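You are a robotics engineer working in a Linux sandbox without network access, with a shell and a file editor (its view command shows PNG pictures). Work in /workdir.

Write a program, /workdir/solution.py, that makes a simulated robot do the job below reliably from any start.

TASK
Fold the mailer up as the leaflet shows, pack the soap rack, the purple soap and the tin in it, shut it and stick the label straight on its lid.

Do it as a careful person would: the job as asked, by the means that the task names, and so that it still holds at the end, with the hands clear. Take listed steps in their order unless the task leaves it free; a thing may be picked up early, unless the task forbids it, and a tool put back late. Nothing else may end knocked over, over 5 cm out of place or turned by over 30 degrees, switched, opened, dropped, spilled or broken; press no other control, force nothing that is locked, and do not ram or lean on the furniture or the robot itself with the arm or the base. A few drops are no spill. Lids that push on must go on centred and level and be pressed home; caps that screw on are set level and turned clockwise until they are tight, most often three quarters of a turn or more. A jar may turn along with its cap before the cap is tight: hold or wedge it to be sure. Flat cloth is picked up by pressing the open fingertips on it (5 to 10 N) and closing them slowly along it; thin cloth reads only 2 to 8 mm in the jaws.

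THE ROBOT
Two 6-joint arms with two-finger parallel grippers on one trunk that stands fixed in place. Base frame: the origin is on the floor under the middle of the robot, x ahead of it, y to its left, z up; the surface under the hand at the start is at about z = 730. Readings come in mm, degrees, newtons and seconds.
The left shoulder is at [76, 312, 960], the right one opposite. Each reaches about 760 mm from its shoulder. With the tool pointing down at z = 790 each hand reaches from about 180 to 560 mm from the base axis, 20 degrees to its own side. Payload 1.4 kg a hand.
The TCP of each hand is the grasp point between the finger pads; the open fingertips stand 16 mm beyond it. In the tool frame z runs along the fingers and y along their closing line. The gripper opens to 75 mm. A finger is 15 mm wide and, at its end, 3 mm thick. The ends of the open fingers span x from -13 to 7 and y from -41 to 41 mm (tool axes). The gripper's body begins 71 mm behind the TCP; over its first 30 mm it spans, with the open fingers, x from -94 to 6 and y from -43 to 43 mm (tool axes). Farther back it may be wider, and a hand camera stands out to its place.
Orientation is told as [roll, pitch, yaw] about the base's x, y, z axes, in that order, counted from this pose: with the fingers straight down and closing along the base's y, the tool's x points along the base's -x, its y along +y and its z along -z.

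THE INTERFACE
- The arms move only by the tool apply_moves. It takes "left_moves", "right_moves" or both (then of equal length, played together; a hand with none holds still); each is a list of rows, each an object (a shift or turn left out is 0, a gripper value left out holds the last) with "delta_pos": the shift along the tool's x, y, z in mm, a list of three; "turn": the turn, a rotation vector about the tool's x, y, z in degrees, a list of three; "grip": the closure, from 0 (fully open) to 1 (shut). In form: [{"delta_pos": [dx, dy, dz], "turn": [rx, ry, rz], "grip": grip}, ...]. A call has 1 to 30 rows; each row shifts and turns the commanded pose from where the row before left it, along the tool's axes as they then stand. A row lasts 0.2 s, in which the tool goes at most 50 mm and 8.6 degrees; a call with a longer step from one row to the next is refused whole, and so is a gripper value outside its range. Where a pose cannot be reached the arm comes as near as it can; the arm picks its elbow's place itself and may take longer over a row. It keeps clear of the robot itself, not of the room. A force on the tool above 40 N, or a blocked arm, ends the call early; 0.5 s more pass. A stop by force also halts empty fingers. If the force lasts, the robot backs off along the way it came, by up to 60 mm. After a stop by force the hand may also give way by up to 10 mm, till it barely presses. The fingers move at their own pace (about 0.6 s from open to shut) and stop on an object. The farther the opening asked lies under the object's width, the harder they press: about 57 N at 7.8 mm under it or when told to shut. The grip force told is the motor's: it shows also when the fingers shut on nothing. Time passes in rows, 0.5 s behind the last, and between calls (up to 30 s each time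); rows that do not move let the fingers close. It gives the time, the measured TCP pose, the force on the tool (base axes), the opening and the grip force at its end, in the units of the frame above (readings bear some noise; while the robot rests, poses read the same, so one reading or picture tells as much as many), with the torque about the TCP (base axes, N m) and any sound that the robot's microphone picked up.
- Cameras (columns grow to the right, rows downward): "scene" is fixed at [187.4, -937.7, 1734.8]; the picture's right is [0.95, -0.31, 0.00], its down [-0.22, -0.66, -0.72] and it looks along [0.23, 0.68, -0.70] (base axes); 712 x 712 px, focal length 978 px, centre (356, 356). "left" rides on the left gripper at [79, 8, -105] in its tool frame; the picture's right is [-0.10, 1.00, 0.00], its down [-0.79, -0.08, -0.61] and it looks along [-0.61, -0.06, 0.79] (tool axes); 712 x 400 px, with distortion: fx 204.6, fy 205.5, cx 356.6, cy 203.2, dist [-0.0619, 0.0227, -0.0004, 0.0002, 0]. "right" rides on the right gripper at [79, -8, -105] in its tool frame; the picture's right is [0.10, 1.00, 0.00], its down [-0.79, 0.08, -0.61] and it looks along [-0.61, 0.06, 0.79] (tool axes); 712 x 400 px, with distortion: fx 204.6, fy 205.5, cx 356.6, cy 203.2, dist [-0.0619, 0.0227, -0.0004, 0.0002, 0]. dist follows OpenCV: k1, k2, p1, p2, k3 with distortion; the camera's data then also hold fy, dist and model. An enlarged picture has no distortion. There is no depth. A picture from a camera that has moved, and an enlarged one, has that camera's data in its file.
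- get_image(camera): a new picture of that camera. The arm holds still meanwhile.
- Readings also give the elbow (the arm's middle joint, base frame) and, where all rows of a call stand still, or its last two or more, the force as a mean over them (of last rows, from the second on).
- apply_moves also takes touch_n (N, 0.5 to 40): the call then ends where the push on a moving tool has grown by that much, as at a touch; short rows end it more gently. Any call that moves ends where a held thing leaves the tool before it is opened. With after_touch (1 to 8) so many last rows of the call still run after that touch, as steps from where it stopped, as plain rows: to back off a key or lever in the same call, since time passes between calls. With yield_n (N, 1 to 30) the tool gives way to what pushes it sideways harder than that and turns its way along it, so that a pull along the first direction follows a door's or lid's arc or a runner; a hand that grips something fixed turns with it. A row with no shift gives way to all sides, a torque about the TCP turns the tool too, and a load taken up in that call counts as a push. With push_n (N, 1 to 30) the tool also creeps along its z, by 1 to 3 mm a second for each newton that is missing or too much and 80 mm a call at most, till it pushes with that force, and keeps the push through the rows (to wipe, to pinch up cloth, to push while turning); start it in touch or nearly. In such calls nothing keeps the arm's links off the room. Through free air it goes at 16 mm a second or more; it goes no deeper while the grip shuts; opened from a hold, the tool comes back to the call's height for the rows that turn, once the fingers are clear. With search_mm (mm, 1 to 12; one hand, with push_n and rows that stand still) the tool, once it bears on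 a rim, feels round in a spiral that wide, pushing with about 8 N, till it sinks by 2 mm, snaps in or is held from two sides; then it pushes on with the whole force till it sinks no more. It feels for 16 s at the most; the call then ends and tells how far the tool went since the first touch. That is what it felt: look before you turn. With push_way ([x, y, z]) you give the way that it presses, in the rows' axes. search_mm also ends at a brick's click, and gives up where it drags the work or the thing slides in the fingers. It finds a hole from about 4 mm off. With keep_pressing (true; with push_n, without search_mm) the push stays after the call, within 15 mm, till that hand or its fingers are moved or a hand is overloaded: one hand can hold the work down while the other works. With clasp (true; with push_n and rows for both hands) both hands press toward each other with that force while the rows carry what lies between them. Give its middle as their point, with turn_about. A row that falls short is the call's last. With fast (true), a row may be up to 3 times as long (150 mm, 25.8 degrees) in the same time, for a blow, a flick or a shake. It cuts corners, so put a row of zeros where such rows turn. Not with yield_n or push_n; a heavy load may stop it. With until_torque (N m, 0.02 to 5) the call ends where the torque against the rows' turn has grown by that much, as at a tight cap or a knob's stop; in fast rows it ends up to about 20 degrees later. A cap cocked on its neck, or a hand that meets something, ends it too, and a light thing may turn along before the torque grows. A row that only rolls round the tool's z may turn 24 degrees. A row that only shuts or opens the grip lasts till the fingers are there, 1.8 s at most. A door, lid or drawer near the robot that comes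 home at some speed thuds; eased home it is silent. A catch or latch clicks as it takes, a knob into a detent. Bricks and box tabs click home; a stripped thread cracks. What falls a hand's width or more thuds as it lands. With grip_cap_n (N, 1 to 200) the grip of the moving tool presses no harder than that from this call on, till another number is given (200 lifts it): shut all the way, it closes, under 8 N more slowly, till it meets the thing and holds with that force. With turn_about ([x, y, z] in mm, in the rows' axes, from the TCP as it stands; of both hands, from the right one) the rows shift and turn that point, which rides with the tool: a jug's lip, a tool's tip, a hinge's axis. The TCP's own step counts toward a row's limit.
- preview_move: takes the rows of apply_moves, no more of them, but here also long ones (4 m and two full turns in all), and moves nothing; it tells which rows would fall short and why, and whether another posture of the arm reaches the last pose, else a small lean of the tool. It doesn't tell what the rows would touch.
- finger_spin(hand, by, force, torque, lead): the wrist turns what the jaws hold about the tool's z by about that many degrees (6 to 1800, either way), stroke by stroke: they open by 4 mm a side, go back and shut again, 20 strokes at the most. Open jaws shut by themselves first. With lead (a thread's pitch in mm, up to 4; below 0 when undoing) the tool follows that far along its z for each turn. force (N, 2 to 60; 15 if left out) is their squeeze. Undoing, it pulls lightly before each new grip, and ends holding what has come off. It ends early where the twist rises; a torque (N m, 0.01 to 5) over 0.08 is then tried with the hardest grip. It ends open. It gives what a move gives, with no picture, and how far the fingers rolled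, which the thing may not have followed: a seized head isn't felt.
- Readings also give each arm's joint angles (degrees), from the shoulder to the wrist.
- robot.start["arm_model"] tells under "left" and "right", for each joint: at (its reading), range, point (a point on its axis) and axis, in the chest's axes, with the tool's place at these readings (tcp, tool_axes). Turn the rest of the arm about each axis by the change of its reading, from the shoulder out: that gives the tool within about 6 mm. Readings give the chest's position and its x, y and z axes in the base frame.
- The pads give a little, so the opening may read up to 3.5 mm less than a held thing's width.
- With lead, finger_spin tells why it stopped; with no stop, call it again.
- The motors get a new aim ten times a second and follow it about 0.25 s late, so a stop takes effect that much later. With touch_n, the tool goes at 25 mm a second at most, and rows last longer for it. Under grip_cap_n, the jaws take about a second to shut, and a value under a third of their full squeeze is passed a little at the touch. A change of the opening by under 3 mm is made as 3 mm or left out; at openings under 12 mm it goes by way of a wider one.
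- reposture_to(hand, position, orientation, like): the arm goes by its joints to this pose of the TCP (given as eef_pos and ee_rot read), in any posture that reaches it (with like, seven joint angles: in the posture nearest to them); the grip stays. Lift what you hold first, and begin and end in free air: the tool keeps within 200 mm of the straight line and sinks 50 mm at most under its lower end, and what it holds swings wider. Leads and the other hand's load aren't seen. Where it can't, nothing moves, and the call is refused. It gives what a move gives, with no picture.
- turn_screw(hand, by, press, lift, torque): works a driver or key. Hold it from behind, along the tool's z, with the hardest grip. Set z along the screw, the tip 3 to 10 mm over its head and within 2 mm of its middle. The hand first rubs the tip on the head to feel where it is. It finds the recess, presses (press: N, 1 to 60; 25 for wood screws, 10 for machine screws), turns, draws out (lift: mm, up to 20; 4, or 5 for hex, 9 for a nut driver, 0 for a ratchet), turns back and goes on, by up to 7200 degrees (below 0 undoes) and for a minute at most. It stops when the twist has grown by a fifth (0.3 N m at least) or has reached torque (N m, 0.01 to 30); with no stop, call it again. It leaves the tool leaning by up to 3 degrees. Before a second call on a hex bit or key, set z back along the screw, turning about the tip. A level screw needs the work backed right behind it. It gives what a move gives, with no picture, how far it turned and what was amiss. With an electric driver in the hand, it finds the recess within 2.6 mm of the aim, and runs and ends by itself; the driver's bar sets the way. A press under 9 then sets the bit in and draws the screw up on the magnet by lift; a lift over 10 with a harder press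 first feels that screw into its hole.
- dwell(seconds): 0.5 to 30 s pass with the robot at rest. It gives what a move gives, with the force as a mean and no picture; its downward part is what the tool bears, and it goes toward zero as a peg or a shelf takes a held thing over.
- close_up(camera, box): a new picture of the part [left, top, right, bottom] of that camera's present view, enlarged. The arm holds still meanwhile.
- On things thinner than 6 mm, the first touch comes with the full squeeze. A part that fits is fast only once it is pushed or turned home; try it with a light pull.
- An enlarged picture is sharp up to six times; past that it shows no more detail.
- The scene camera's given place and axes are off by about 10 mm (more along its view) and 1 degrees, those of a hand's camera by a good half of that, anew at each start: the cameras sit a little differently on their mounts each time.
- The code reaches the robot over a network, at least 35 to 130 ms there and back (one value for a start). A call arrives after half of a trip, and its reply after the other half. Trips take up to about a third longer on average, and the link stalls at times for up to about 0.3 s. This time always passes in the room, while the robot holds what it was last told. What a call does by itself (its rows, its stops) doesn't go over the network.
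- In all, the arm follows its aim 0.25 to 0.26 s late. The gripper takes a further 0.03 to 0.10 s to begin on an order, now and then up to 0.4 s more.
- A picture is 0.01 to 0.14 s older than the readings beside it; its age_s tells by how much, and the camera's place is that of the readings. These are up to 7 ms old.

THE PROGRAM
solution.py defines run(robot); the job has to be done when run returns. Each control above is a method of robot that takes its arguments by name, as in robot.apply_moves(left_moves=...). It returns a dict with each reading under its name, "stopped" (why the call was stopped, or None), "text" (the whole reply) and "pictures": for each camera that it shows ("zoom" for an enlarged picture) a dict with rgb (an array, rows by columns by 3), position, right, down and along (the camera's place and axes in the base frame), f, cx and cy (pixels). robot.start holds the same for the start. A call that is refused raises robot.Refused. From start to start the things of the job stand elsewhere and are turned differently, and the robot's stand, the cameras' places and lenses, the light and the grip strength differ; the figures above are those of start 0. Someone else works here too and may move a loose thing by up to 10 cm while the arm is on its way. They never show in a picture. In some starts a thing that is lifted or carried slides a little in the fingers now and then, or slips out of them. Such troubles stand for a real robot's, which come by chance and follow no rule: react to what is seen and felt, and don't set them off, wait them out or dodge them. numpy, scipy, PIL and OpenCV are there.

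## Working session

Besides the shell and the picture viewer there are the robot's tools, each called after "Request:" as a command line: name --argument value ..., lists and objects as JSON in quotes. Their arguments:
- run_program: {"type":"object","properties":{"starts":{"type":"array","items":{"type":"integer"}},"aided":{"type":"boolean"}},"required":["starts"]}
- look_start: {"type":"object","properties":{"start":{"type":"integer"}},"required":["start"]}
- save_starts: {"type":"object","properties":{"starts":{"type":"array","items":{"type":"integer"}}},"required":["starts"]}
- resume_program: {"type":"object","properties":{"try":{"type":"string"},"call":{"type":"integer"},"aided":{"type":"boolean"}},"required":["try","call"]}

Start 0 reads:
clock: 0.0
left_eef_pos: [257.0, 471.1, 989.2]
left_ee_rot: [0.1, 0.2, 0.5]
left_ft_force: [-0.1, -0.3, 0.1]
left_torque: [-0.04, 0.0, -0.01]
left_width: 74.9
left_gripper_force: 0.1
left_joint angles: [-35.3, 5.2, 0.0, 97.1, 77.8, 90.2, -34.9]
left_elbow: [96.0, 325.0, 1222.9]
right_eef_pos: [301.0, -143.9, 984.9]
right_ee_rot: [0.6, 0.0, 0.4]
right_ft_force: [0.2, -0.8, -0.3]
right_torque: [-0.02, 0.01, 0.0]
right_width: 74.9
right_gripper_force: 0.0
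right_joint angles: [28.4, 11.3, 0.0, 91.0, 77.4, 89.5, 28.1]
right_elbow: [122.9, -265.9, 1218.9]
chest position: [-0.0, 0.2, 960.0]
chest axes: [[1.0, 0.0, 0.0], [0.0, 1.0, 0.0], [0.0, 0.0, 1.0]]
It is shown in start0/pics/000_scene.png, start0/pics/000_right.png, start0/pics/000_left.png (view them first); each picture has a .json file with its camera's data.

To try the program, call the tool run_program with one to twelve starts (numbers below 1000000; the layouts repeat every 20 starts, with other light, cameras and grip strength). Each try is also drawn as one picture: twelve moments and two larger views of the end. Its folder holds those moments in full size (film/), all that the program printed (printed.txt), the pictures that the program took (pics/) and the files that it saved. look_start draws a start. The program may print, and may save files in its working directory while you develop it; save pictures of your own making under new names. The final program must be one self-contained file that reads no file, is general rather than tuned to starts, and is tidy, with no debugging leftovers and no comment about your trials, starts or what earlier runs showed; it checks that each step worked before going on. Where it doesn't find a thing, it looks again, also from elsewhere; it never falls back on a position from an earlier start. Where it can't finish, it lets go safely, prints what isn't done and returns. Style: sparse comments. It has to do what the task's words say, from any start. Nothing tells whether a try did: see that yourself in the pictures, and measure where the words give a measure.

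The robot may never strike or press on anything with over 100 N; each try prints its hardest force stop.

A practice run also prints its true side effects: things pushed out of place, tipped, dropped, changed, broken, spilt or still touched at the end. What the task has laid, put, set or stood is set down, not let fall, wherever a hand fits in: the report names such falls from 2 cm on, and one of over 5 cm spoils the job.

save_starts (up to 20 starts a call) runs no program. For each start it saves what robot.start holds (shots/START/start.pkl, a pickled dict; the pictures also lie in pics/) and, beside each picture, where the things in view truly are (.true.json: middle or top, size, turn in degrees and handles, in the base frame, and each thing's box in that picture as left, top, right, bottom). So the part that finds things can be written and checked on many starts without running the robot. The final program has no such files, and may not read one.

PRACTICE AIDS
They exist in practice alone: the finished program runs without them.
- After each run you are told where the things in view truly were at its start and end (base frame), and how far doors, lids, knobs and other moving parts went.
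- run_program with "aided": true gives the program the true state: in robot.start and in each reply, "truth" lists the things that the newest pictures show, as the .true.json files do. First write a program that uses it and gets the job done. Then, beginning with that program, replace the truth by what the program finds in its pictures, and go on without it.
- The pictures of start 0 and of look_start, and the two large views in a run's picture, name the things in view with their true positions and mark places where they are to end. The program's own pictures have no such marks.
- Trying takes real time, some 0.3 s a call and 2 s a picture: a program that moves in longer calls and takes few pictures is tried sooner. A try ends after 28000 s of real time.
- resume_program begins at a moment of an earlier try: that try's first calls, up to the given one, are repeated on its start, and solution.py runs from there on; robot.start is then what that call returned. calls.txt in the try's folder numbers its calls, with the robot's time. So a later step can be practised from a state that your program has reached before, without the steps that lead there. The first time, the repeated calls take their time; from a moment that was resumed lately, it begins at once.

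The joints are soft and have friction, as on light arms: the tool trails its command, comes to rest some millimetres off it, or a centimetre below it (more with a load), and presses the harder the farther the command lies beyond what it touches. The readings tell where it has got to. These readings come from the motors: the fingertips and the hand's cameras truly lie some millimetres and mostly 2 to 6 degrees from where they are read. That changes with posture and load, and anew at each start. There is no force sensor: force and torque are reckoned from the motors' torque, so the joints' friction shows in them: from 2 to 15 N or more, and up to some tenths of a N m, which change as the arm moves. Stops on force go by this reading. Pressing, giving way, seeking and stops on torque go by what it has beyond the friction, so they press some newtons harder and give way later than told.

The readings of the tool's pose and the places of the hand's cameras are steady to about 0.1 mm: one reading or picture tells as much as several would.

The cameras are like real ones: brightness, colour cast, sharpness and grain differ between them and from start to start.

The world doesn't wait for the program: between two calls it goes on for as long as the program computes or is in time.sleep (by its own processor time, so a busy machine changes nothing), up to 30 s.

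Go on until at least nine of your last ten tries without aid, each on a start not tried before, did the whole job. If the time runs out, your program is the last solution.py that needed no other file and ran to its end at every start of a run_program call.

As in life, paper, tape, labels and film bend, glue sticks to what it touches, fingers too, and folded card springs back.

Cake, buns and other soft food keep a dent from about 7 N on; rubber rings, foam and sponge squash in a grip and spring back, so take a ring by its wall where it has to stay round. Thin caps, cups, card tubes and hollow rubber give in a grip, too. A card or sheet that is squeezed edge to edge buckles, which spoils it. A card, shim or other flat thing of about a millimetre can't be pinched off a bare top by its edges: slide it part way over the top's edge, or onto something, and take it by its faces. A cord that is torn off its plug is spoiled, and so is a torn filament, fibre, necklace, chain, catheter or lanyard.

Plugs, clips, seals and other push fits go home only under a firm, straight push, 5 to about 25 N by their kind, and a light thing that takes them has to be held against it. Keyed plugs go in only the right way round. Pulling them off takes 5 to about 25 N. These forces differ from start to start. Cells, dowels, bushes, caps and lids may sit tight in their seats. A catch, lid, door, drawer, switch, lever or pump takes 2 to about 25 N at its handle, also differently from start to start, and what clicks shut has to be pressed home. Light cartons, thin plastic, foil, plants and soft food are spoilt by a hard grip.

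```bash
cd /workdir; ls -laR . | head -50; cat start0/pics/*.json; nproc; free -g; python3 --version
```

```text
.:
total 16
drwxr-xr-x  4 agent agent 4096 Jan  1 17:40 .
drwxr-xr-x 22 root  root  4096 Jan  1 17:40 ..
drwxr-xr-x  2 agent agent 4096 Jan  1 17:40 pics
drwxr-xr-x  3 agent agent 4096 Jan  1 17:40 start0

./pics:
total 8
drwxr-xr-x 2 agent agent 4096 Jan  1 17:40 .
drwxr-xr-x 4 agent agent 4096 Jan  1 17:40 ..

./start0:
total 12
drwxr-xr-x 3 agent agent 4096 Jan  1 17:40 .
drwxr-xr-x 4 agent agent 4096 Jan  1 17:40 ..
drwxr-xr-x 2 agent agent 4096 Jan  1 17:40 pics

./start0/pics:
total 1580
drwxr-xr-x 2 agent agent   4096 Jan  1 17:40 .
drwxr-xr-x 3 agent agent   4096 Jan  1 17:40 ..
-rw-r--r-- 1 agent agent    276 Jan  1  1970 000_left.json
-rw-r--r-- 1 agent agent 382366 Jan  1  1970 000_left.png
-rw-r--r-- 1 agent agent    275 Jan  1  1970 000_right.json
-rw-r--r-- 1 agent agent 391013 Jan  1  1970 000_right.png
-rw-r--r-- 1 agent agent    197 Jan  1  1970 000_scene.json
-rw-r--r-- 1 agent agent 815539 Jan  1  1970 000_scene.png
{"position": [177.7, 477.1, 1094.1], "right": [0.0887, 0.9961, 0.0005], "down": [0.7914, -0.0708, 0.6072], "along": [0.6049, -0.0535, -0.7945], "f": 204.6, "cx": 356.6, "cy": 203.2, "fy": 205.5, "dist": [-0.0619, 0.0227, -0.0004, 0.0002, 0], "model": "radial", "age_s": 0.043}{"position": [221.8, -153.4, 1090.1], "right": [-0.1052, 0.9944, 0.0101], "down": [0.7877, 0.0771, 0.6112], "along": [0.607, 0.0723, -0.7914], "f": 204.6, "cx": 356.6, "cy": 203.2, "fy": 205.5, "dist": [-0.0619, 0.0227, -0.0004, 0.0002, 0], "model": "radial", "age_s": 0.041}{"position": [187.4, -937.7, 1734.8], "right": [0.9493, -0.3145, 0.0], "down": [-0.2189, -0.6609, -0.7178], "along": [0.2257, 0.6814, -0.6962], "f": 978.1, "cx": 356.0, "cy": 356.0, "age_s":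 0.045}2
               total        used        free      shared  buff/cache   available
Mem:               3           0           3           0           0           3
Swap:              0           0           0
Python 3.13.15
```

View /workdir/start0/pics/000_scene.png

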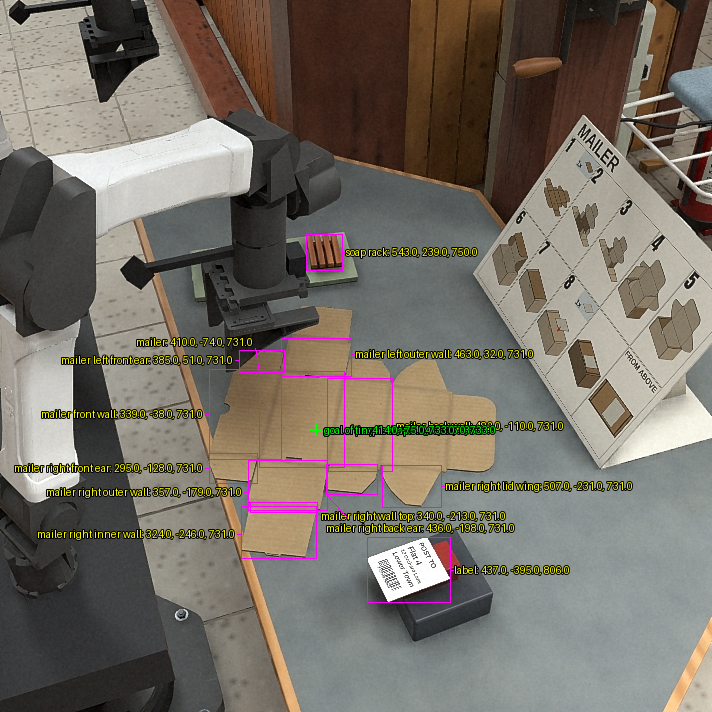

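View /workdir/start0/pics/000_right.png

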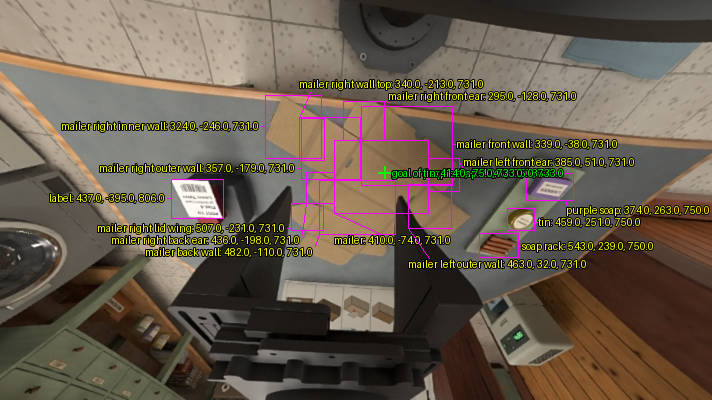

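View /workdir/start0/pics/000_left.png

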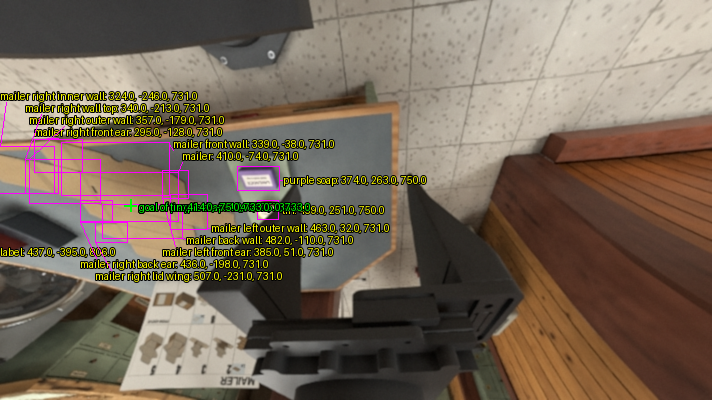

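Request:
save_starts --starts '[0,1,2,3,4,5,6,7,8,9,10,11,12,13,14,15,16,17,18,19]'

```text
shots/0: start.pkl, pics/000_scene.true.json, pics/000_right.true.json, pics/000_left.true.json
shots/1: start.pkl, pics/000_scene.true.json, pics/000_right.true.json, pics/000_left.true.json
shots/2: start.pkl, pics/000_scene.true.json, pics/000_right.true.json, pics/000_left.true.json
shots/3: start.pkl, pics/000_scene.true.json, pics/000_right.true.json, pics/000_left.true.json
shots/4: start.pkl, pics/000_scene.true.json, pics/000_right.true.json, pics/000_left.true.json
shots/5: start.pkl, pics/000_scene.true.json, pics/000_right.true.json, pics/000_left.true.json
shots/6: start.pkl, pics/000_scene.true.json, pics/000_right.true.json, pics/000_left.true.json
shots/7: start.pkl, pics/000_scene.true.json, pics/000_right.true.json, pics/000_left.true.json
shots/8: start.pkl, pics/000_scene.true.json, pics/000_right.true.json, pics/000_left.true.json
shots/9: start.pkl, pics/000_scene.true.json, pics/000_right.true.json, pics/000_left.true.json
shots/10: start.pkl, pics/000_scene.true.json, pics/000_right.true.json, pics/000_left.true.json
shots/11: start.pkl, pics/000_scene.true.json, pics/000_right.true.json, pics/000_left.true.json
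shots/12: start.pkl, pics/000_scene.true.json, pics/000_right.true.json, pics/000_left.true.json
shots/13: start.pkl, pics/000_scene.true.json, pics/000_right.true.json, pics/000_left.true.json
shots/14: start.pkl, pics/000_scene.true.json, pics/000_right.true.json, pics/000_left.true.json
shots/15: start.pkl, pics/000_scene.true.json, pics/000_right.true.json, pics/000_left.true.json
shots/16: start.pkl, pics/000_scene.true.json, pics/000_right.true.json, pics/000_left.true.json
shots/17: start.pkl, pics/000_scene.true.json, pics/000_right.true.json, pics/000_left.true.json
shots/18: start.pkl, pics/000_scene.true.json, pics/000_right.true.json, pics/000_left.true.json
shots/19: start.pkl, pics/000_scene.true.json, pics/000_right.true.json, pics/000_left.true.json
```

```bash
cd /workdir; ls shots/0 shots/0/pics; cat shots/0/pics/000_scene.true.json; echo; cat shots/0/pics/000_right.true.json; echo; python3 -c "
import pickle
d=pickle.load(open('shots/0/start.pkl','rb'))
for k,v in d.items():
    if k=='pictures':
        for c,p in v.items(): print(c,{a:(b if a!='rgb' else b.shape) for a,b in p.items()})
    else: print(k,repr(v))
"; pip list 2>/dev/null
```

```text
shots/0:
pics
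start.pkl

shots/0/pics:
000_left.json
000_left.png
000_left.true.json
000_right.json
000_right.png
000_right.true.json
000_scene.json
000_scene.png
000_scene.true.json
{"time_s": 0.0, "things": [{"name": "mailer", "centre": [410.0, -74.0, 731.0], "size": [166.0, 91.0, 3.0], "yaw": -117.0, "tilt": 0, "foot_top_z": [730.0, 733.0], "box": [259, 371, 344, 467]}, {"name": "soap rack", "centre": [543.0, 239.0, 750.0], "size": [76.0, 50.0, 16.0], "yaw": -101.0, "tilt": 0, "foot_top_z": [742.0, 758.0], "box": [306, 234, 342, 270]}, {"name": "mailer inside", "top": [414.0, -75.0, 733.0], "size": [122.0, 64.0], "yaw": -117.0}, {"name": "purple soap", "centre": [374.0, 263.0, 750.0], "size": [68.0, 46.0, 17.0], "yaw": -94.0, "tilt": 0, "foot_top_z": [742.0, 759.0]}, {"name": "tin", "centre": [459.0, 251.0, 750.0], "size": [50.0, 50.0, 17.0], "yaw": -108.0, "tilt": 0, "foot_top_z": [742.0, 759.0]}, {"name": "label", "centre": [437.0, -395.0, 806.0], "size": [60.0, 75.0, 0.0], "yaw": -87.0, "tilt": 0, "foot_top_z": [805.0, 806.0], "box": [367, 537, 450, 602]}, {"name": "mailer right front ear", "centre": [295.0, -128.0, 731.0], "handles": [[292.0, -142.0, 731.0]], "moves": "turns", "axis": [-0.89, 0.45, 0.0], "pivot": [302.0, -109.0, 731.0], "now": -0.0, "shut_open": [90.0, 0.0], "box": [209, 453, 257, 483]}, {"name": "mailer right outer wall", "centre": [357.0, -179.0, 731.0], "moves": "turns", "axis": [-0.89, 0.45, 0.0], "pivot": [373.0, -148.0, 731.0], "now": -0.0, "shut_open": [90.0, 0.0], "box": [248, 460, 327, 510]}, {"name": "mailer right wall top", "centre": [340.0, -213.0, 731.0], "moves": "turns", "axis": [-0.89, 0.45, 0.0], "pivot": [342.0, -210.0, 731.0], "now": -0.0, "shut_open": [90.0, 0.0], "box": [250, 502, 317, 512]}, {"name": "mailer right inner wall", "centre": [324.0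, -246.0, 731.0], "handles": [[312.0, -270.0, 731.0]], "moves": "turns", "axis": [-0.89, 0.45, 0.0], "pivot": [339.0, -216.0, 731.0], "now": -0.0, "shut_open": [90.0, 0.0], "box": [241, 506, 316, 558]}, {"name": "mailer front wall", "centre": [339.0, -38.0, 731.0], "moves": "turns", "axis": [0.45, 0.89, 0.0], "pivot": [369.0, -53.0, 731.0], "now": -0.0, "shut_open": [90.0, 0.0], "box": [209, 369, 281, 459]}, {"name": "mailer right back ear", "centre": [436.0, -198.0, 731.0], "handles": [[426.0, -209.0, 731.0]], "moves": "turns", "axis": [-0.89, 0.45, 0.0], "pivot": [447.0, -181.0, 731.0], "now": 0.0, "shut_open": [90.0, 0.0], "box": [326, 464, 377, 494]}, {"name": "mailer back wall", "centre": [482.0, -110.0, 731.0], "moves": "turns", "axis": [-0.45, -0.89, 0.0], "pivot": [451.0, -94.0, 731.0], "now": -0.0, "shut_open": [90.0, 0.0], "box": [327, 378, 392, 471]}, {"name": "mailer left front ear", "centre": [385.0, 51.0, 731.0], "handles": [[394.0, 61.0, 731.0]], "moves": "turns", "axis": [0.89, -0.45, 0.0], "pivot": [374.0, 34.0, 731.0], "now": -0.0, "shut_open": [90.0, 0.0], "box": [239, 350, 284, 372]}, {"name": "mailer right lid wing", "centre": [507.0, -231.0, 731.0], "handles": [[502.0, -258.0, 731.0]], "moves": "turns", "axis": [-0.89, 0.45, 0.0], "pivot": [518.0, -208.0, 731.0], "now": 0.0, "shut_open": [90.0, 0.0], "box": [382, 465, 441, 507]}, {"name": "mailer left outer wall", "centre": [463.0, 32.0, 731.0], "moves": "turns", "axis": [0.89, -0.45, 0.0], "pivot": [447.0, 1.0, 731.0], "now": -0.0, "shut_open": [90.0, 0.0], "box": [281, 338, 351, 376]}]}
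{"time_s": 0.0, "things": [{"name": "mailer", "centre": [410.0, -74.0, 731.0], "size": [166.0, 91.0, 3.0], "yaw": -117.0, "tilt": 0, "foot_top_z": [730.0, 733.0], "box": [334, 140, 428, 213]}, {"name": "soap rack", "centre": [543.0, 239.0, 750.0], "size": [76.0, 50.0, 16.0], "yaw": -101.0, "tilt": 0, "foot_top_z": [742.0, 758.0], "box": [479, 233, 518, 257]}, {"name": "mailer inside", "top": [414.0, -75.0, 733.0], "size": [122.0, 64.0], "yaw": -117.0}, {"name": "purple soap", "centre": [374.0, 263.0, 750.0], "size": [68.0, 46.0, 17.0], "yaw": -94.0, "tilt": 0, "foot_top_z": [742.0, 759.0], "box": [526, 173, 573, 200]}, {"name": "tin", "centre": [459.0, 251.0, 750.0], "size": [50.0, 50.0, 17.0], "yaw": -108.0, "tilt": 0, "foot_top_z": [742.0, 759.0], "box": [507, 208, 534, 230]}, {"name": "label", "centre": [437.0, -395.0, 806.0], "size": [60.0, 75.0, 0.0], "yaw": -87.0, "tilt": 0, "foot_top_z": [805.0, 806.0], "box": [171, 179, 223, 218]}, {"name": "mailer right front ear", "centre": [295.0, -128.0, 731.0], "handles": [[292.0, -142.0, 731.0]], "moves": "turns", "axis": [-0.89, 0.45, 0.0], "pivot": [302.0, -109.0, 731.0], "now": -0.0, "shut_open": [90.0, 0.0], "box": [343, 101, 384, 140]}, {"name": "mailer right outer wall", "centre": [357.0, -179.0, 731.0], "moves": "turns", "axis": [-0.89, 0.45, 0.0], "pivot": [373.0, -148.0, 731.0], "now": -0.0, "shut_open": [90.0, 0.0], "box": [301, 117, 360, 179]}, {"name": "mailer right wall top", "centre": [340.0, -213.0, 731.0], "moves": "turns", "axis": [-0.89, 0.45, 0.0], "pivot": [342.0, -210.0, 731.0], "now": -0.0, "shut_open": [90.0, 0.0], "box": [299, 118, 324, 160]}, {"name": "mailer right inner wall", "centre": [324.0, -246.0, 731.0], "handles": [[312.0, -270.0, 731.0]], "moves": "turns", "axis": [-0.89, 0.45, 0.0], "pivot":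 [339.0, -216.0, 731.0], "now": -0.0, "shut_open": [90.0, 0.0], "box": [265, 95, 321, 158]}, {"name": "mailer front wall", "centre": [339.0, -38.0, 731.0], "moves": "turns", "axis": [0.45, 0.89, 0.0], "pivot": [369.0, -53.0, 731.0], "now": -0.0, "shut_open": [90.0, 0.0], "box": [361, 106, 452, 185]}, {"name": "mailer right back ear", "centre": [436.0, -198.0, 731.0], "handles": [[426.0, -209.0, 731.0]], "moves": "turns", "axis": [-0.89, 0.45, 0.0], "pivot": [447.0, -181.0, 731.0], "now": 0.0, "shut_open": [90.0, 0.0], "box": [306, 172, 334, 203]}, {"name": "mailer back wall", "centre": [482.0, -110.0, 731.0], "moves": "turns", "axis": [-0.45, -0.89, 0.0], "pivot": [451.0, -94.0, 731.0], "now": -0.0, "shut_open": [90.0, 0.0], "box": [319, 180, 395, 234]}, {"name": "mailer left front ear", "centre": [385.0, 51.0, 731.0], "handles": [[394.0, 61.0, 731.0]], "moves": "turns", "axis": [0.89, -0.45, 0.0], "pivot": [374.0, 34.0, 731.0], "now": -0.0, "shut_open": [90.0, 0.0], "box": [428, 158, 459, 191]}, {"name": "mailer right lid wing", "centre": [507.0, -231.0, 731.0], "handles": [[502.0, -258.0, 731.0]], "moves": "turns", "axis": [-0.89, 0.45, 0.0], "pivot": [518.0, -208.0, 731.0], "now": 0.0, "shut_open": [90.0, 0.0], "box": [291, 203, 323, 230]}, {"name": "mailer left outer wall", "centre": [463.0, 32.0, 731.0], "moves": "turns", "axis": [0.89, -0.45, 0.0], "pivot": [447.0, 1.0, 731.0], "now": -0.0, "shut_open": [90.0, 0.0], "box": [408, 184, 451, 228]}]}
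stopped None
text 'clock: 0.0\nleft_eef_pos: [257.0, 471.1, 989.2]\nleft_ee_rot: [0.1, 0.2, 0.5]\nleft_ft_force: [-0.1, -0.3, 0.1]\nleft_torque: [-0.04, 0.0, -0.01]\nleft_width: 74.9\nleft_gripper_force: 0.1\nleft_joint angles: [-35.3, 5.2, 0.0, 97.1, 77.8, 90.2, -34.9]\nleft_elbow: [96.0, 325.0, 1222.9]\nright_eef_pos: [301.0, -143.9, 984.9]\nright_ee_rot: [0.6, 0.0, 0.4]\nright_ft_force: [0.2, -0.8, -0.3]\nright_torque: [-0.02, 0.01, 0.0]\nright_width: 74.9\nright_gripper_force: 0.0\nright_joint angles: [28.4, 11.3, 0.0, 91.0, 77.4, 89.5, 28.1]\nright_elbow: [122.9, -265.9, 1218.9]\nchest position: [-0.0, 0.2, 960.0]\nchest axes: [[1.0, 0.0, 0.0], [0.0, 1.0, 0.0], [0.0, 0.0, 1.0]]'
clock 0.0
left_eef_pos [257.0, 471.1, 989.2]
left_ee_rot [0.1, 0.2, 0.5]
left_ft_force [-0.1, -0.3, 0.1]
left_torque [-0.04, 0.0, -0.01]
left_width 74.9
left_gripper_force 0.1
left_joint angles [-35.3, 5.2, 0.0, 97.1, 77.8, 90.2, -34.9]
left_elbow [96.0, 325.0, 1222.9]
right_eef_pos [301.0, -143.9, 984.9]
right_ee_rot [0.6, 0.0, 0.4]
right_ft_force [0.2, -0.8, -0.3]
right_torque [-0.02, 0.01, 0.0]
right_width 74.9
right_gripper_force 0.0
right_joint angles [28.4, 11.3, 0.0, 91.0, 77.4, 89.5, 28.1]
right_elbow [122.9, -265.9, 1218.9]
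chest position [-0.0, 0.2, 960.0]
chest axes [[1.0, 0.0, 0.0], [0.0, 1.0, 0.0], [0.0, 0.0, 1.0]]
scene {'position': array([ 187.4, -937.7, 1734.8]), 'right': array([ 0.9493, -0.3145,  0.    ]), 'down': array([-0.2189, -0.6609, -0.7178]), 'along': array([ 0.2257,  0.6814, -0.6962]), 'f': 978.1, 'cx': 356.0, 'cy': 356.0, 'age_s': 0.045, 'rgb': (712, 712, 3)}
right {'position': array([ 221.8, -153.4, 1090.1]), 'right': array([-0.1052,  0.9944,  0.0101]), 'down': array([0.7877, 0.0771, 0.6112]), 'along': array([ 0.607 ,  0.0723, -0.7914]), 'f': 204.6, 'cx': 356.6, 'cy': 203.2, 'fy': 205.5, 'dist': array([-0.0619,  0.0227, -0.0004,  0.0002,  0.    ]), 'model': 'radial', 'age_s': 0.041, 'rgb': (400, 712, 3)}
left {'position': array([ 177.7,  477.1, 1094.1]), 'right': array([8.870e-02, 9.961e-01, 5.000e-04]), 'down': array([ 0.7914, -0.0708,  0.6072]), 'along': array([ 0.6049, -0.0535, -0.7945]), 'f': 204.6, 'cx': 356.6, 'cy': 203.2, 'fy': 205.5, 'dist': array([-0.0619,  0.0227, -0.0004,  0.0002,  0.    ]), 'model': 'radial', 'age_s': 0.043, 'rgb': (400, 712, 3)}
arm_model {'left': {'at': [-35.34, 5.24, 0.0, 97.11, 77.79, 90.19, -34.87], 'range': [[-148.0, 173.0], [-88.0, 118.0], [0.0, 0.0], [2.0, 175.0], [-88.0, 88.0], [2.0, 178.0], [-118.0, 118.0]], 'point': [[60.0, 300.0, -40.9], [76.3, 311.5, 0.0], [76.3, 311.5, 0.0], [96.0, 325.5, 262.9], [301.7, 471.4, 269.1], [333.8, 494.1, 195.0], [301.4, 471.3, 159.8]], 'axis': [[0.0, 0.0, -1.0], [-0.5784, 0.8157, 0.0], [0.0, 0.0, 0.0], [-0.5784, 0.8157, 0.0], [-0.5784, 0.8157, 0.0], [0.8157, 0.5784, -0.0024], [0.0039, -0.0013, 1.0]], 'slides': [False, False, False, False, False, False, False], 'tcp': [256.9, 471.1, 29.0], 'tool_axes': [[-1.0, -0.0081, 0.0039], [-0.0081, 1.0, 0.0014], [-0.0039, 0.0013, -1.0]]}, 'right': {'at': [28.45,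 11.29, 0.0, 91.03, 77.41, 89.46, 28.08], 'range': [[-148.0, 173.0], [-88.0, 118.0], [0.0, 0.0], [2.0, 175.0], [-88.0, 88.0], [2.0, 178.0], [-118.0, 118.0]], 'point': [[60.0, -300.0, -40.9], [77.6, -290.5, 0.0], [77.6, -290.5, 0.0], [123.0, -265.8, 258.9], [344.7, -145.7, 265.3], [379.8, -126.7, 191.5], [345.0, -145.2, 156.0]], 'axis': [[0.0, 0.0, 1.0], [-0.4764, 0.8792, 0.0], [0.0, 0.0, 0.0], [-0.4764, 0.8792, 0.0], [-0.4764, 0.8792, 0.0], [-0.8792, -0.4764, -0.0049], [-0.0002, 0.0105, -0.9999]], 'slides': [False, False, False, False, False, False, False], 'tcp': [301.0, -144.1, 25.0], 'tool_axes': [[-1.0, -0.0065, 0.0001], [-0.0065, 0.9999, 0.0105], [-0.0002, 0.0105, -0.9999]]}}
```

View /workdir/shots/0/pics/000_scene.png

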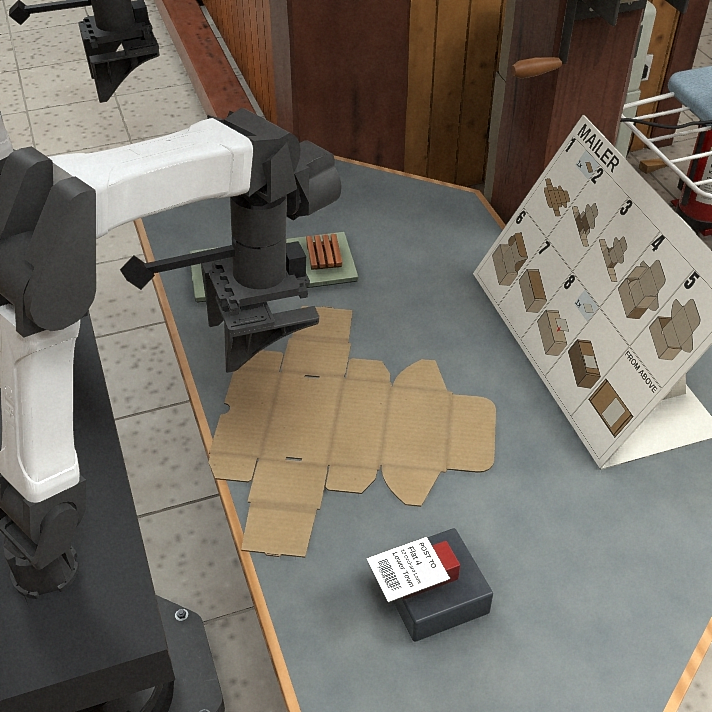

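```bash
cd /workdir; mkdir -p v; python3 -c "
import cv2,numpy as np,json
for g in range(5):
    ims=[cv2.imread(f'shots/{g*4+i}/pics/000_scene.png') for i in range(4)]
    for i,im in enumerate(ims): cv2.putText(im,str(g*4+i),(10,40),0,1.3,(0,0,255),3)
    cv2.imwrite(f'v/g{g}.png',np.vstack([np.hstack(ims[:2]),np.hstack(ims[2:])]))
for s in range(20):
    T={}
    for c in ['scene','right','left']:
        for t in json.load(open(f'shots/{s}/pics/000_{c}.true.json'))['things']: T[t['name']]=t
    print(s)
    for n,t in T.items():
        if 'size' in t: print('   ',n,t.get('centre',t.get('top')),t['size'],t['yaw'],t.get('foot_top_z'))
    print('   ',[n for n in T if 'size' not in T[n]].__len__())
"; python3 -c "import numpy,scipy,cv2,PIL;print(numpy.__version__,scipy.__version__,cv2.__version__,PIL.__version__)"; python3 -c "import matplotlib"; python3 -c "import mujoco"
```

```text
0
    mailer [410.0, -74.0, 731.0] [166.0, 91.0, 3.0] -117.0 [730.0, 733.0]
    soap rack [543.0, 239.0, 750.0] [76.0, 50.0, 16.0] -101.0 [742.0, 758.0]
    mailer inside [414.0, -75.0, 733.0] [122.0, 64.0] -117.0 None
    purple soap [374.0, 263.0, 750.0] [68.0, 46.0, 17.0] -94.0 [742.0, 759.0]
    tin [459.0, 251.0, 750.0] [50.0, 50.0, 17.0] -108.0 [742.0, 759.0]
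    label [437.0, -395.0, 806.0] [60.0, 75.0, 0.0] -87.0 [805.0, 806.0]
    10
1
    mailer [452.0, -55.0, 731.0] [166.0, 91.0, 3.0] -89.0 [730.0, 733.0]
    soap rack [564.0, 272.0, 750.0] [76.0, 50.0, 16.0] -83.0 [742.0, 758.0]
    mailer inside [456.0, -55.0, 733.0] [122.0, 64.0] -89.0 None
    purple soap [397.0, 243.0, 750.0] [68.0, 46.0, 17.0] -76.0 [742.0, 759.0]
    tin [480.0, 258.0, 750.0] [50.0, 50.0, 17.0] -90.0 [742.0, 759.0]
    label [453.0, -390.0, 806.0] [60.0, 75.0, 0.0] -90.0 [805.0, 806.0]
    10
2
    mailer [404.0, -31.0, 731.0] [166.0, 91.0, 3.0] -61.0 [730.0, 733.0]
    soap rack [529.0, 230.0, 750.0] [76.0, 50.0, 16.0] -105.0 [742.0, 758.0]
    mailer inside [408.0, -29.0, 733.0] [122.0, 64.0] -61.0 None
    purple soap [363.0, 267.0, 750.0] [68.0, 46.0, 17.0] -98.0 [742.0, 759.0]
    tin [446.0, 249.0, 750.0] [50.0, 50.0, 17.0] -112.0 [742.0, 759.0]
    label [453.0, -390.0, 806.0] [60.0, 75.0, 0.0] -90.0 [805.0, 806.0]
    order board [446.0, 249.0, 736.0] [120.0, 260.0, 12.0] -102.0 [730.0, 742.0]
    9
3
    mailer [409.0, -107.0, 731.0] [166.0, 91.0, 3.0] -120.0 [730.0, 733.0]
    soap rack [528.0, 260.0, 750.0] [76.0, 50.0, 16.0] -92.0 [742.0, 758.0]
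    mailer inside [412.0, -109.0, 733.0] [122.0, 64.0] -120.0 None
    purple soap [358.0, 258.0, 750.0] [68.0, 46.0, 17.0] -85.0 [742.0, 759.0]
    tin [443.0, 259.0, 750.0] [50.0, 50.0, 17.0] -99.0 [742.0, 759.0]
    label [436.0, -388.0, 806.0] [60.0, 75.0, 0.0] -94.0 [805.0, 806.0]
    10
4
    mailer [380.0, -53.0, 731.0] [166.0, 91.0, 3.0] -72.0 [730.0, 733.0]
    soap rack [545.0, 260.0, 750.0] [76.0, 50.0, 16.0] -93.0 [742.0, 758.0]
    mailer inside [384.0, -52.0, 733.0] [122.0, 64.0] -72.0 None
    purple soap [375.0, 260.0, 750.0] [68.0, 46.0, 17.0] -86.0 [742.0, 759.0]
    tin [460.0, 260.0, 750.0] [50.0, 50.0, 17.0] -100.0 [742.0, 759.0]
    label [431.0, -389.0, 806.0] [60.0, 75.0, 0.0] -97.0 [805.0, 806.0]
    order board [460.0, 260.0, 736.0] [120.0, 260.0, 12.0] -90.0 [730.0, 742.0]
    9
5
    mailer [433.0, -77.0, 731.0] [166.0, 91.0, 3.0] -74.0 [730.0, 733.0]
    soap rack [529.0, 256.0, 750.0] [76.0, 50.0, 16.0] -93.0 [742.0, 758.0]
    mailer inside [437.0, -76.0, 733.0] [122.0, 64.0] -74.0 None
    purple soap [359.0, 254.0, 750.0] [68.0, 46.0, 17.0] -86.0 [742.0, 759.0]
    tin [444.0, 255.0, 750.0] [50.0, 50.0, 17.0] -100.0 [742.0, 759.0]
    label [442.0, -396.0, 806.0] [60.0, 75.0, 0.0] -88.0 [805.0, 806.0]
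    10
6
    mailer [396.0, -96.0, 731.0] [166.0, 91.0, 3.0] -85.0 [730.0, 733.0]
    soap rack [529.0, 255.0, 750.0] [76.0, 50.0, 16.0] -96.0 [742.0, 758.0]
    mailer inside [400.0, -96.0, 733.0] [122.0, 64.0] -85.0 None
    purple soap [360.0, 263.0, 750.0] [68.0, 46.0, 17.0] -89.0 [742.0, 759.0]
    tin [444.0, 259.0, 750.0] [50.0, 50.0, 17.0] -103.0 [742.0, 759.0]
    label [457.0, -390.0, 806.0] [60.0, 75.0, 0.0] -94.0 [805.0, 806.0]
    10
7
    mailer [374.0, -87.0, 731.0] [166.0, 91.0, 3.0] -58.0 [730.0, 733.0]
    soap rack [539.0, 243.0, 750.0] [76.0, 50.0, 16.0] -97.0 [742.0, 758.0]
    mailer inside [378.0, -85.0, 733.0] [122.0, 64.0] -58.0 None
    purple soap [369.0, 256.0, 750.0] [68.0, 46.0, 17.0] -90.0 [742.0, 759.0]
    tin [454.0, 250.0, 750.0] [50.0, 50.0, 17.0] -104.0 [742.0, 759.0]
    label [451.0, -395.0, 806.0] [60.0, 75.0, 0.0] -88.0 [805.0, 806.0]
    order board [454.0, 250.0, 736.0] [120.0, 260.0, 12.0] -94.0 [730.0, 742.0]
    9
8
    mailer [418.0, -85.0, 731.0] [166.0, 91.0, 3.0] -84.0 [730.0, 733.0]
    soap rack [563.0, 266.0, 750.0] [76.0, 50.0, 16.0] -88.0 [742.0, 758.0]
    mailer inside [422.0, -85.0, 733.0] [122.0, 64.0] -84.0 None
    purple soap [394.0, 252.0, 750.0] [68.0, 46.0, 17.0] -81.0 [742.0, 759.0]
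    tin [479.0, 259.0, 750.0] [50.0, 50.0, 17.0] -95.0 [742.0, 759.0]
    label [437.0, -385.0, 806.0] [60.0, 75.0, 0.0] -100.0 [805.0, 806.0]
    order board [479.0, 259.0, 736.0] [120.0, 260.0, 12.0] -85.0 [730.0, 742.0]
    label feeder [473.0, -392.0, 767.0] [100.0, 100.0, 75.0] -100.0 [730.0, 805.0]
    8
9
    mailer [428.0, -51.0, 731.0] [166.0, 91.0, 3.0] -129.0 [730.0, 733.0]
    soap rack [531.0, 275.0, 750.0] [76.0, 50.0, 16.0] -82.0 [742.0, 758.0]
    mailer inside [431.0, -53.0, 733.0] [122.0, 64.0] -129.0 None
    purple soap [364.0, 243.0, 750.0] [68.0, 46.0, 17.0] -75.0 [742.0, 759.0]
    tin [448.0, 259.0, 750.0] [50.0, 50.0, 17.0] -89.0 [742.0, 759.0]
    label [453.0, -390.0, 806.0] [60.0, 75.0, 0.0] -90.0 [805.0, 806.0]
    order board [448.0, 259.0, 736.0] [120.0, 260.0, 12.0] -79.0 [730.0, 742.0]
    label feeder [490.0, -390.0, 767.0] [100.0, 100.0, 75.0] -90.0 [730.0, 805.0]
    8
10
    mailer [411.0, -102.0, 731.0] [166.0, 91.0, 3.0] -58.0 [730.0, 733.0]
    soap rack [549.0, 253.0, 750.0] [76.0, 50.0, 16.0] -96.0 [742.0, 758.0]
    mailer inside [415.0, -100.0, 733.0] [122.0, 64.0] -58.0 None
    purple soap [379.0, 263.0, 750.0] [68.0, 46.0, 17.0] -89.0 [742.0, 759.0]
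    tin [464.0, 258.0, 750.0] [50.0, 50.0, 17.0] -103.0 [742.0, 759.0]
    label [453.0, -390.0, 806.0] [60.0, 75.0, 0.0] -90.0 [805.0, 806.0]
    10
11
    mailer [404.0, -81.0, 731.0] [166.0, 91.0, 3.0] -92.0 [730.0, 733.0]
    soap rack [545.0, 254.0, 750.0] [76.0, 50.0, 16.0] -89.0 [742.0, 758.0]
    mailer inside [408.0, -82.0, 733.0] [122.0, 64.0] -92.0 None
    purple soap [375.0, 242.0, 750.0] [68.0, 46.0, 17.0] -82.0 [742.0, 759.0]
    tin [460.0, 248.0, 750.0] [50.0, 50.0, 17.0] -96.0 [742.0, 759.0]
    label [453.0, -390.0, 806.0] [60.0, 75.0, 0.0] -90.0 [805.0, 806.0]
    10
12
    mailer [468.0, -43.0, 731.0] [166.0, 91.0, 3.0] -87.0 [730.0, 733.0]
    soap rack [541.0, 250.0, 750.0] [76.0, 50.0, 16.0] -94.0 [742.0, 758.0]
    mailer inside [472.0, -43.0, 733.0] [122.0, 64.0] -87.0 None
    purple soap [371.0, 252.0, 750.0] [68.0, 46.0, 17.0] -87.0 [742.0, 759.0]
    tin [456.0, 251.0, 750.0] [50.0, 50.0, 17.0] -101.0 [742.0, 759.0]
    label [453.0, -390.0, 806.0] [60.0, 75.0, 0.0] -90.0 [805.0, 806.0]
    order board [456.0, 251.0, 736.0] [120.0, 260.0, 12.0] -91.0 [730.0, 742.0]
    9
13
    mailer [464.0, -105.0, 731.0] [166.0, 91.0, 3.0] -81.0 [730.0, 733.0]
    soap rack [554.0, 249.0, 750.0] [76.0, 50.0, 16.0] -98.0 [742.0, 758.0]
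    mailer inside [468.0, -105.0, 733.0] [122.0, 64.0] -81.0 None
    purple soap [385.0, 265.0, 750.0] [68.0, 46.0, 17.0] -91.0 [742.0, 759.0]
    tin [470.0, 257.0, 750.0] [50.0, 50.0, 17.0] -105.0 [742.0, 759.0]
    label [433.0, -399.0, 806.0] [60.0, 75.0, 0.0] -82.0 [805.0, 806.0]
    10
14
    mailer [430.0, -55.0, 731.0] [166.0, 91.0, 3.0] -83.0 [730.0, 733.0]
    soap rack [552.0, 253.0, 750.0] [76.0, 50.0, 16.0] -90.0 [742.0, 758.0]
    mailer inside [434.0, -54.0, 733.0] [122.0, 64.0] -83.0 None
    purple soap [382.0, 245.0, 750.0] [68.0, 46.0, 17.0] -83.0 [742.0, 759.0]
    tin [467.0, 249.0, 750.0] [50.0, 50.0, 17.0] -97.0 [742.0, 759.0]
    label [453.0, -390.0, 806.0] [60.0, 75.0, 0.0] -90.0 [805.0, 806.0]
    order board [467.0, 249.0, 736.0] [120.0, 260.0, 12.0] -87.0 [730.0, 742.0]
    9
15
    mailer [451.0, -86.0, 731.0] [166.0, 91.0, 3.0] -121.0 [730.0, 733.0]
    soap rack [550.0, 240.0, 750.0] [76.0, 50.0, 16.0] -97.0 [742.0, 758.0]
    mailer inside [455.0, -88.0, 733.0] [122.0, 64.0] -121.0 None
    purple soap [380.0, 253.0, 750.0] [68.0, 46.0, 17.0] -90.0 [742.0, 759.0]
    tin [465.0, 246.0, 750.0] [50.0, 50.0, 17.0] -104.0 [742.0, 759.0]
    label [453.0, -390.0, 806.0] [60.0, 75.0, 0.0] -90.0 [805.0, 806.0]
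    order board [465.0, 246.0, 736.0] [120.0, 260.0, 12.0] -94.0 [730.0, 742.0]
    label feeder [490.0, -390.0, 767.0] [100.0, 100.0, 75.0] -90.0 [730.0, 805.0]
    8
16
    mailer [390.0, -91.0, 731.0] [166.0, 91.0, 3.0] -113.0 [730.0, 733.0]
    soap rack [544.0, 270.0, 750.0] [76.0, 50.0, 16.0] -86.0 [742.0, 758.0]
    mailer inside [394.0, -93.0, 733.0] [122.0, 64.0] -113.0 None
    purple soap [376.0, 249.0, 750.0] [68.0, 46.0, 17.0] -79.0 [742.0, 759.0]
    tin [460.0, 259.0, 750.0] [50.0, 50.0, 17.0] -93.0 [742.0, 759.0]
    label [451.0, -392.0, 806.0] [60.0, 75.0, 0.0] -88.0 [805.0, 806.0]
    order board [460.0, 259.0, 736.0] [120.0, 260.0, 12.0] -83.0 [730.0, 742.0]
    label feeder [487.0, -390.0, 767.0] [100.0, 100.0, 75.0] -88.0 [730.0, 805.0]
    8
17
    mailer [456.0, -86.0, 731.0] [166.0, 91.0, 3.0] -106.0 [730.0, 733.0]
    soap rack [538.0, 245.0, 750.0] [76.0, 50.0, 16.0] -93.0 [742.0, 758.0]
    mailer inside [460.0, -87.0, 733.0] [122.0, 64.0] -106.0 None
    purple soap [368.0, 245.0, 750.0] [68.0, 46.0, 17.0] -86.0 [742.0, 759.0]
    tin [453.0, 245.0, 750.0] [50.0, 50.0, 17.0] -100.0 [742.0, 759.0]
    label [453.0, -390.0, 806.0] [60.0, 75.0, 0.0] -90.0 [805.0, 806.0]
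    order board [453.0, 245.0, 736.0] [120.0, 260.0, 12.0] -90.0 [730.0, 742.0]
    9
18
    mailer [411.0, -66.0, 731.0] [166.0, 91.0, 3.0] -124.0 [730.0, 733.0]
    soap rack [540.0, 249.0, 750.0] [76.0, 50.0, 16.0] -92.0 [742.0, 758.0]
    mailer inside [415.0, -68.0, 733.0] [122.0, 64.0] -124.0 None
    purple soap [370.0, 247.0, 750.0] [68.0, 46.0, 17.0] -85.0 [742.0, 759.0]
    tin [455.0, 248.0, 750.0] [50.0, 50.0, 17.0] -99.0 [742.0, 759.0]
    label [465.0, -386.0, 806.0] [60.0, 75.0, 0.0] -102.0 [805.0, 806.0]
    10
19
    mailer [466.0, -96.0, 731.0] [166.0, 91.0, 3.0] -93.0 [730.0, 733.0]
    soap rack [545.0, 260.0, 750.0] [76.0, 50.0, 16.0] -93.0 [742.0, 758.0]
    mailer inside [470.0, -96.0, 733.0] [122.0, 64.0] -93.0 None
    purple soap [375.0, 260.0, 750.0] [68.0, 46.0, 17.0] -86.0 [742.0, 759.0]
    tin [460.0, 260.0, 750.0] [50.0, 50.0, 17.0] -100.0 [742.0, 759.0]
    label [463.0, -400.0, 806.0] [60.0, 75.0, 0.0] -77.0 [805.0, 806.0]
    order board [460.0, 260.0, 736.0] [120.0, 260.0, 12.0] -90.0 [730.0, 742.0]
    9
2.3.5 1.16.1 4.12.0 12.3.0Traceback (most recent call last):
  File "<string>", line 1, in <module>
    import matplotlib
ModuleNotFoundError: No module named 'matplotlib'
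```

View /workdir/v/g0.png

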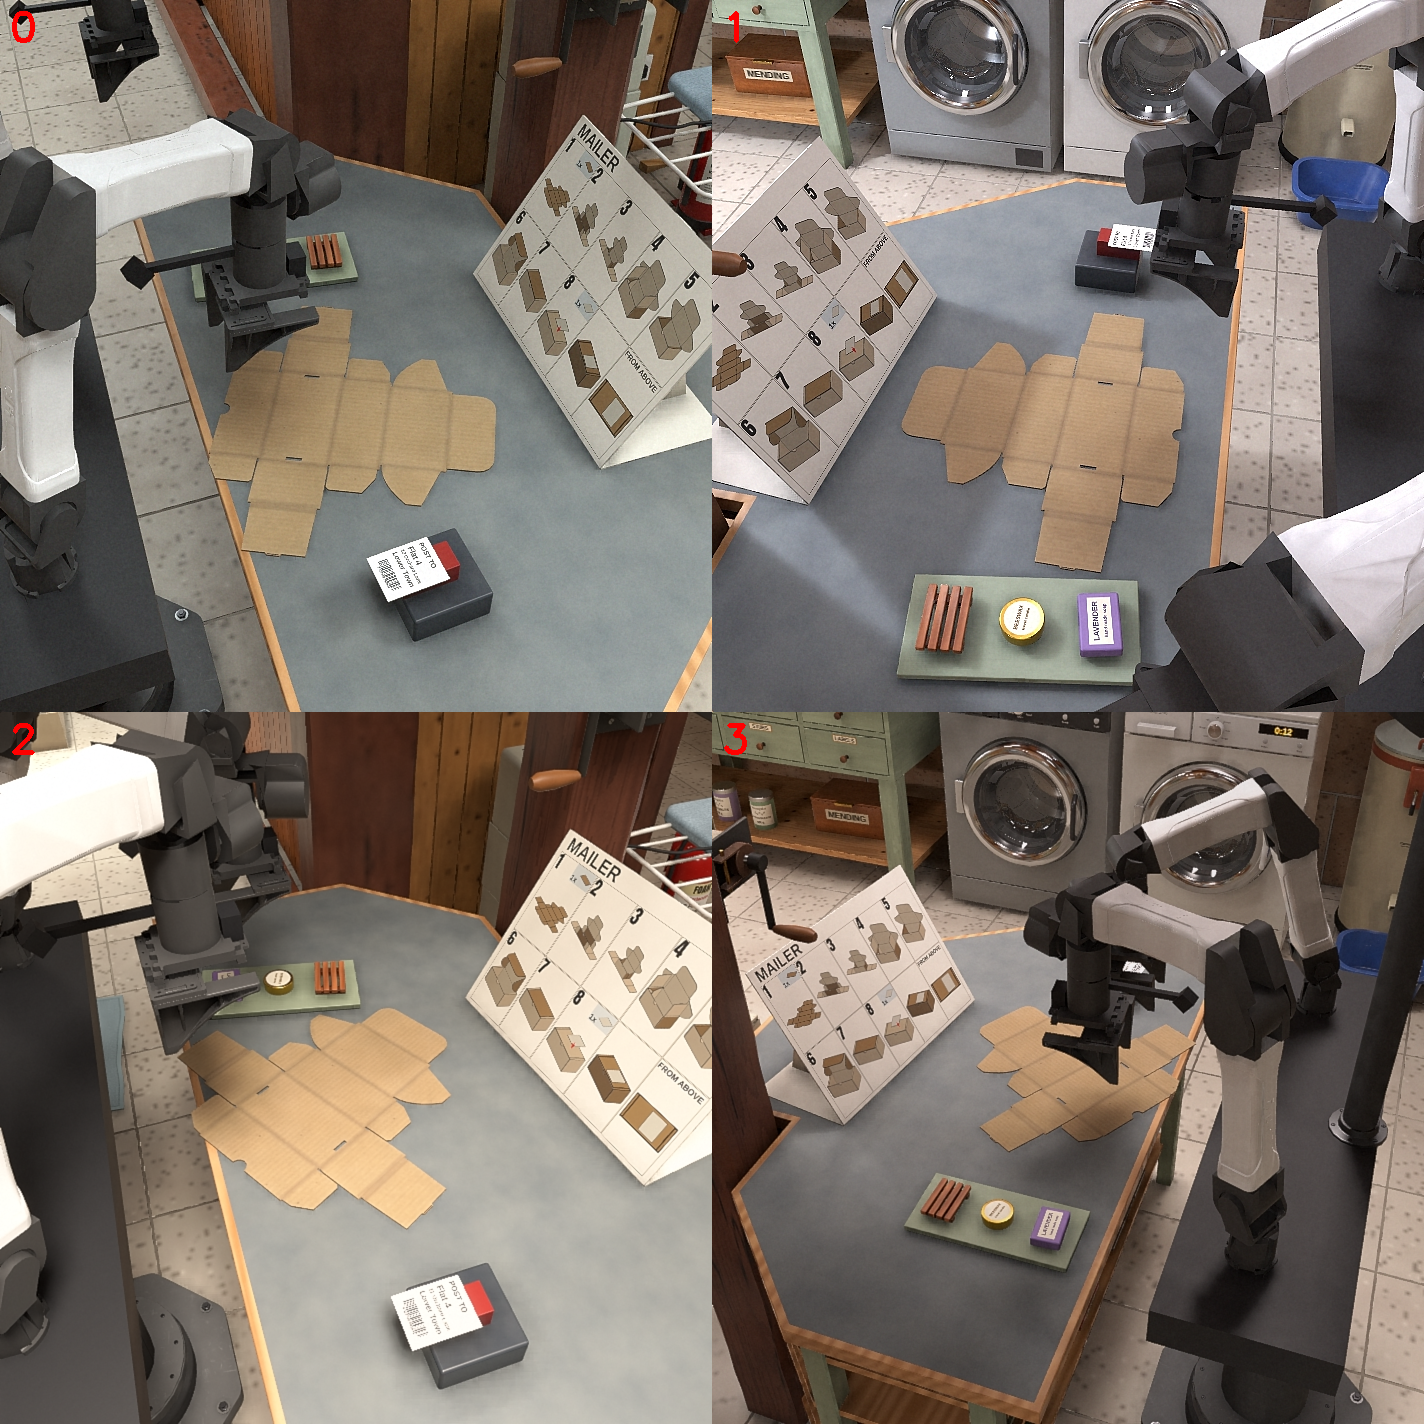

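```bash
cd /workdir; python3 -c "
import importlib.metadata as m
print(sorted((d.metadata['Name'],d.version) for d in m.distributions()))"; which gcc g++ cc clang
```

```text
[('PyOpenGL', '3.1.10'), ('absl-py', '2.2.2'), ('etils', '1.12.0'), ('fsspec', '2024.12.0'), ('glfw', '2.10.0'), ('importlib_resources', '6.4.4'), ('mujoco', '3.10.0'), ('numpy', '2.3.5'), ('opencv-python-headless', '4.12.0.88'), ('pillow', '12.3.0'), ('scipy', '1.16.1'), ('typing_extensions', '4.15.0'), ('zipp', '3.21.0')]which: no gcc in (/usr/local/sbin:/usr/local/bin:/usr/sbin:/usr/bin:/sbin:/bin)
which: no g++ in (/usr/local/sbin:/usr/local/bin:/usr/sbin:/usr/bin:/sbin:/bin)
which: no cc in (/usr/local/sbin:/usr/local/bin:/usr/sbin:/usr/bin:/sbin:/bin)
which: no clang in (/usr/local/sbin:/usr/local/bin:/usr/sbin:/usr/bin:/sbin:/bin)
```

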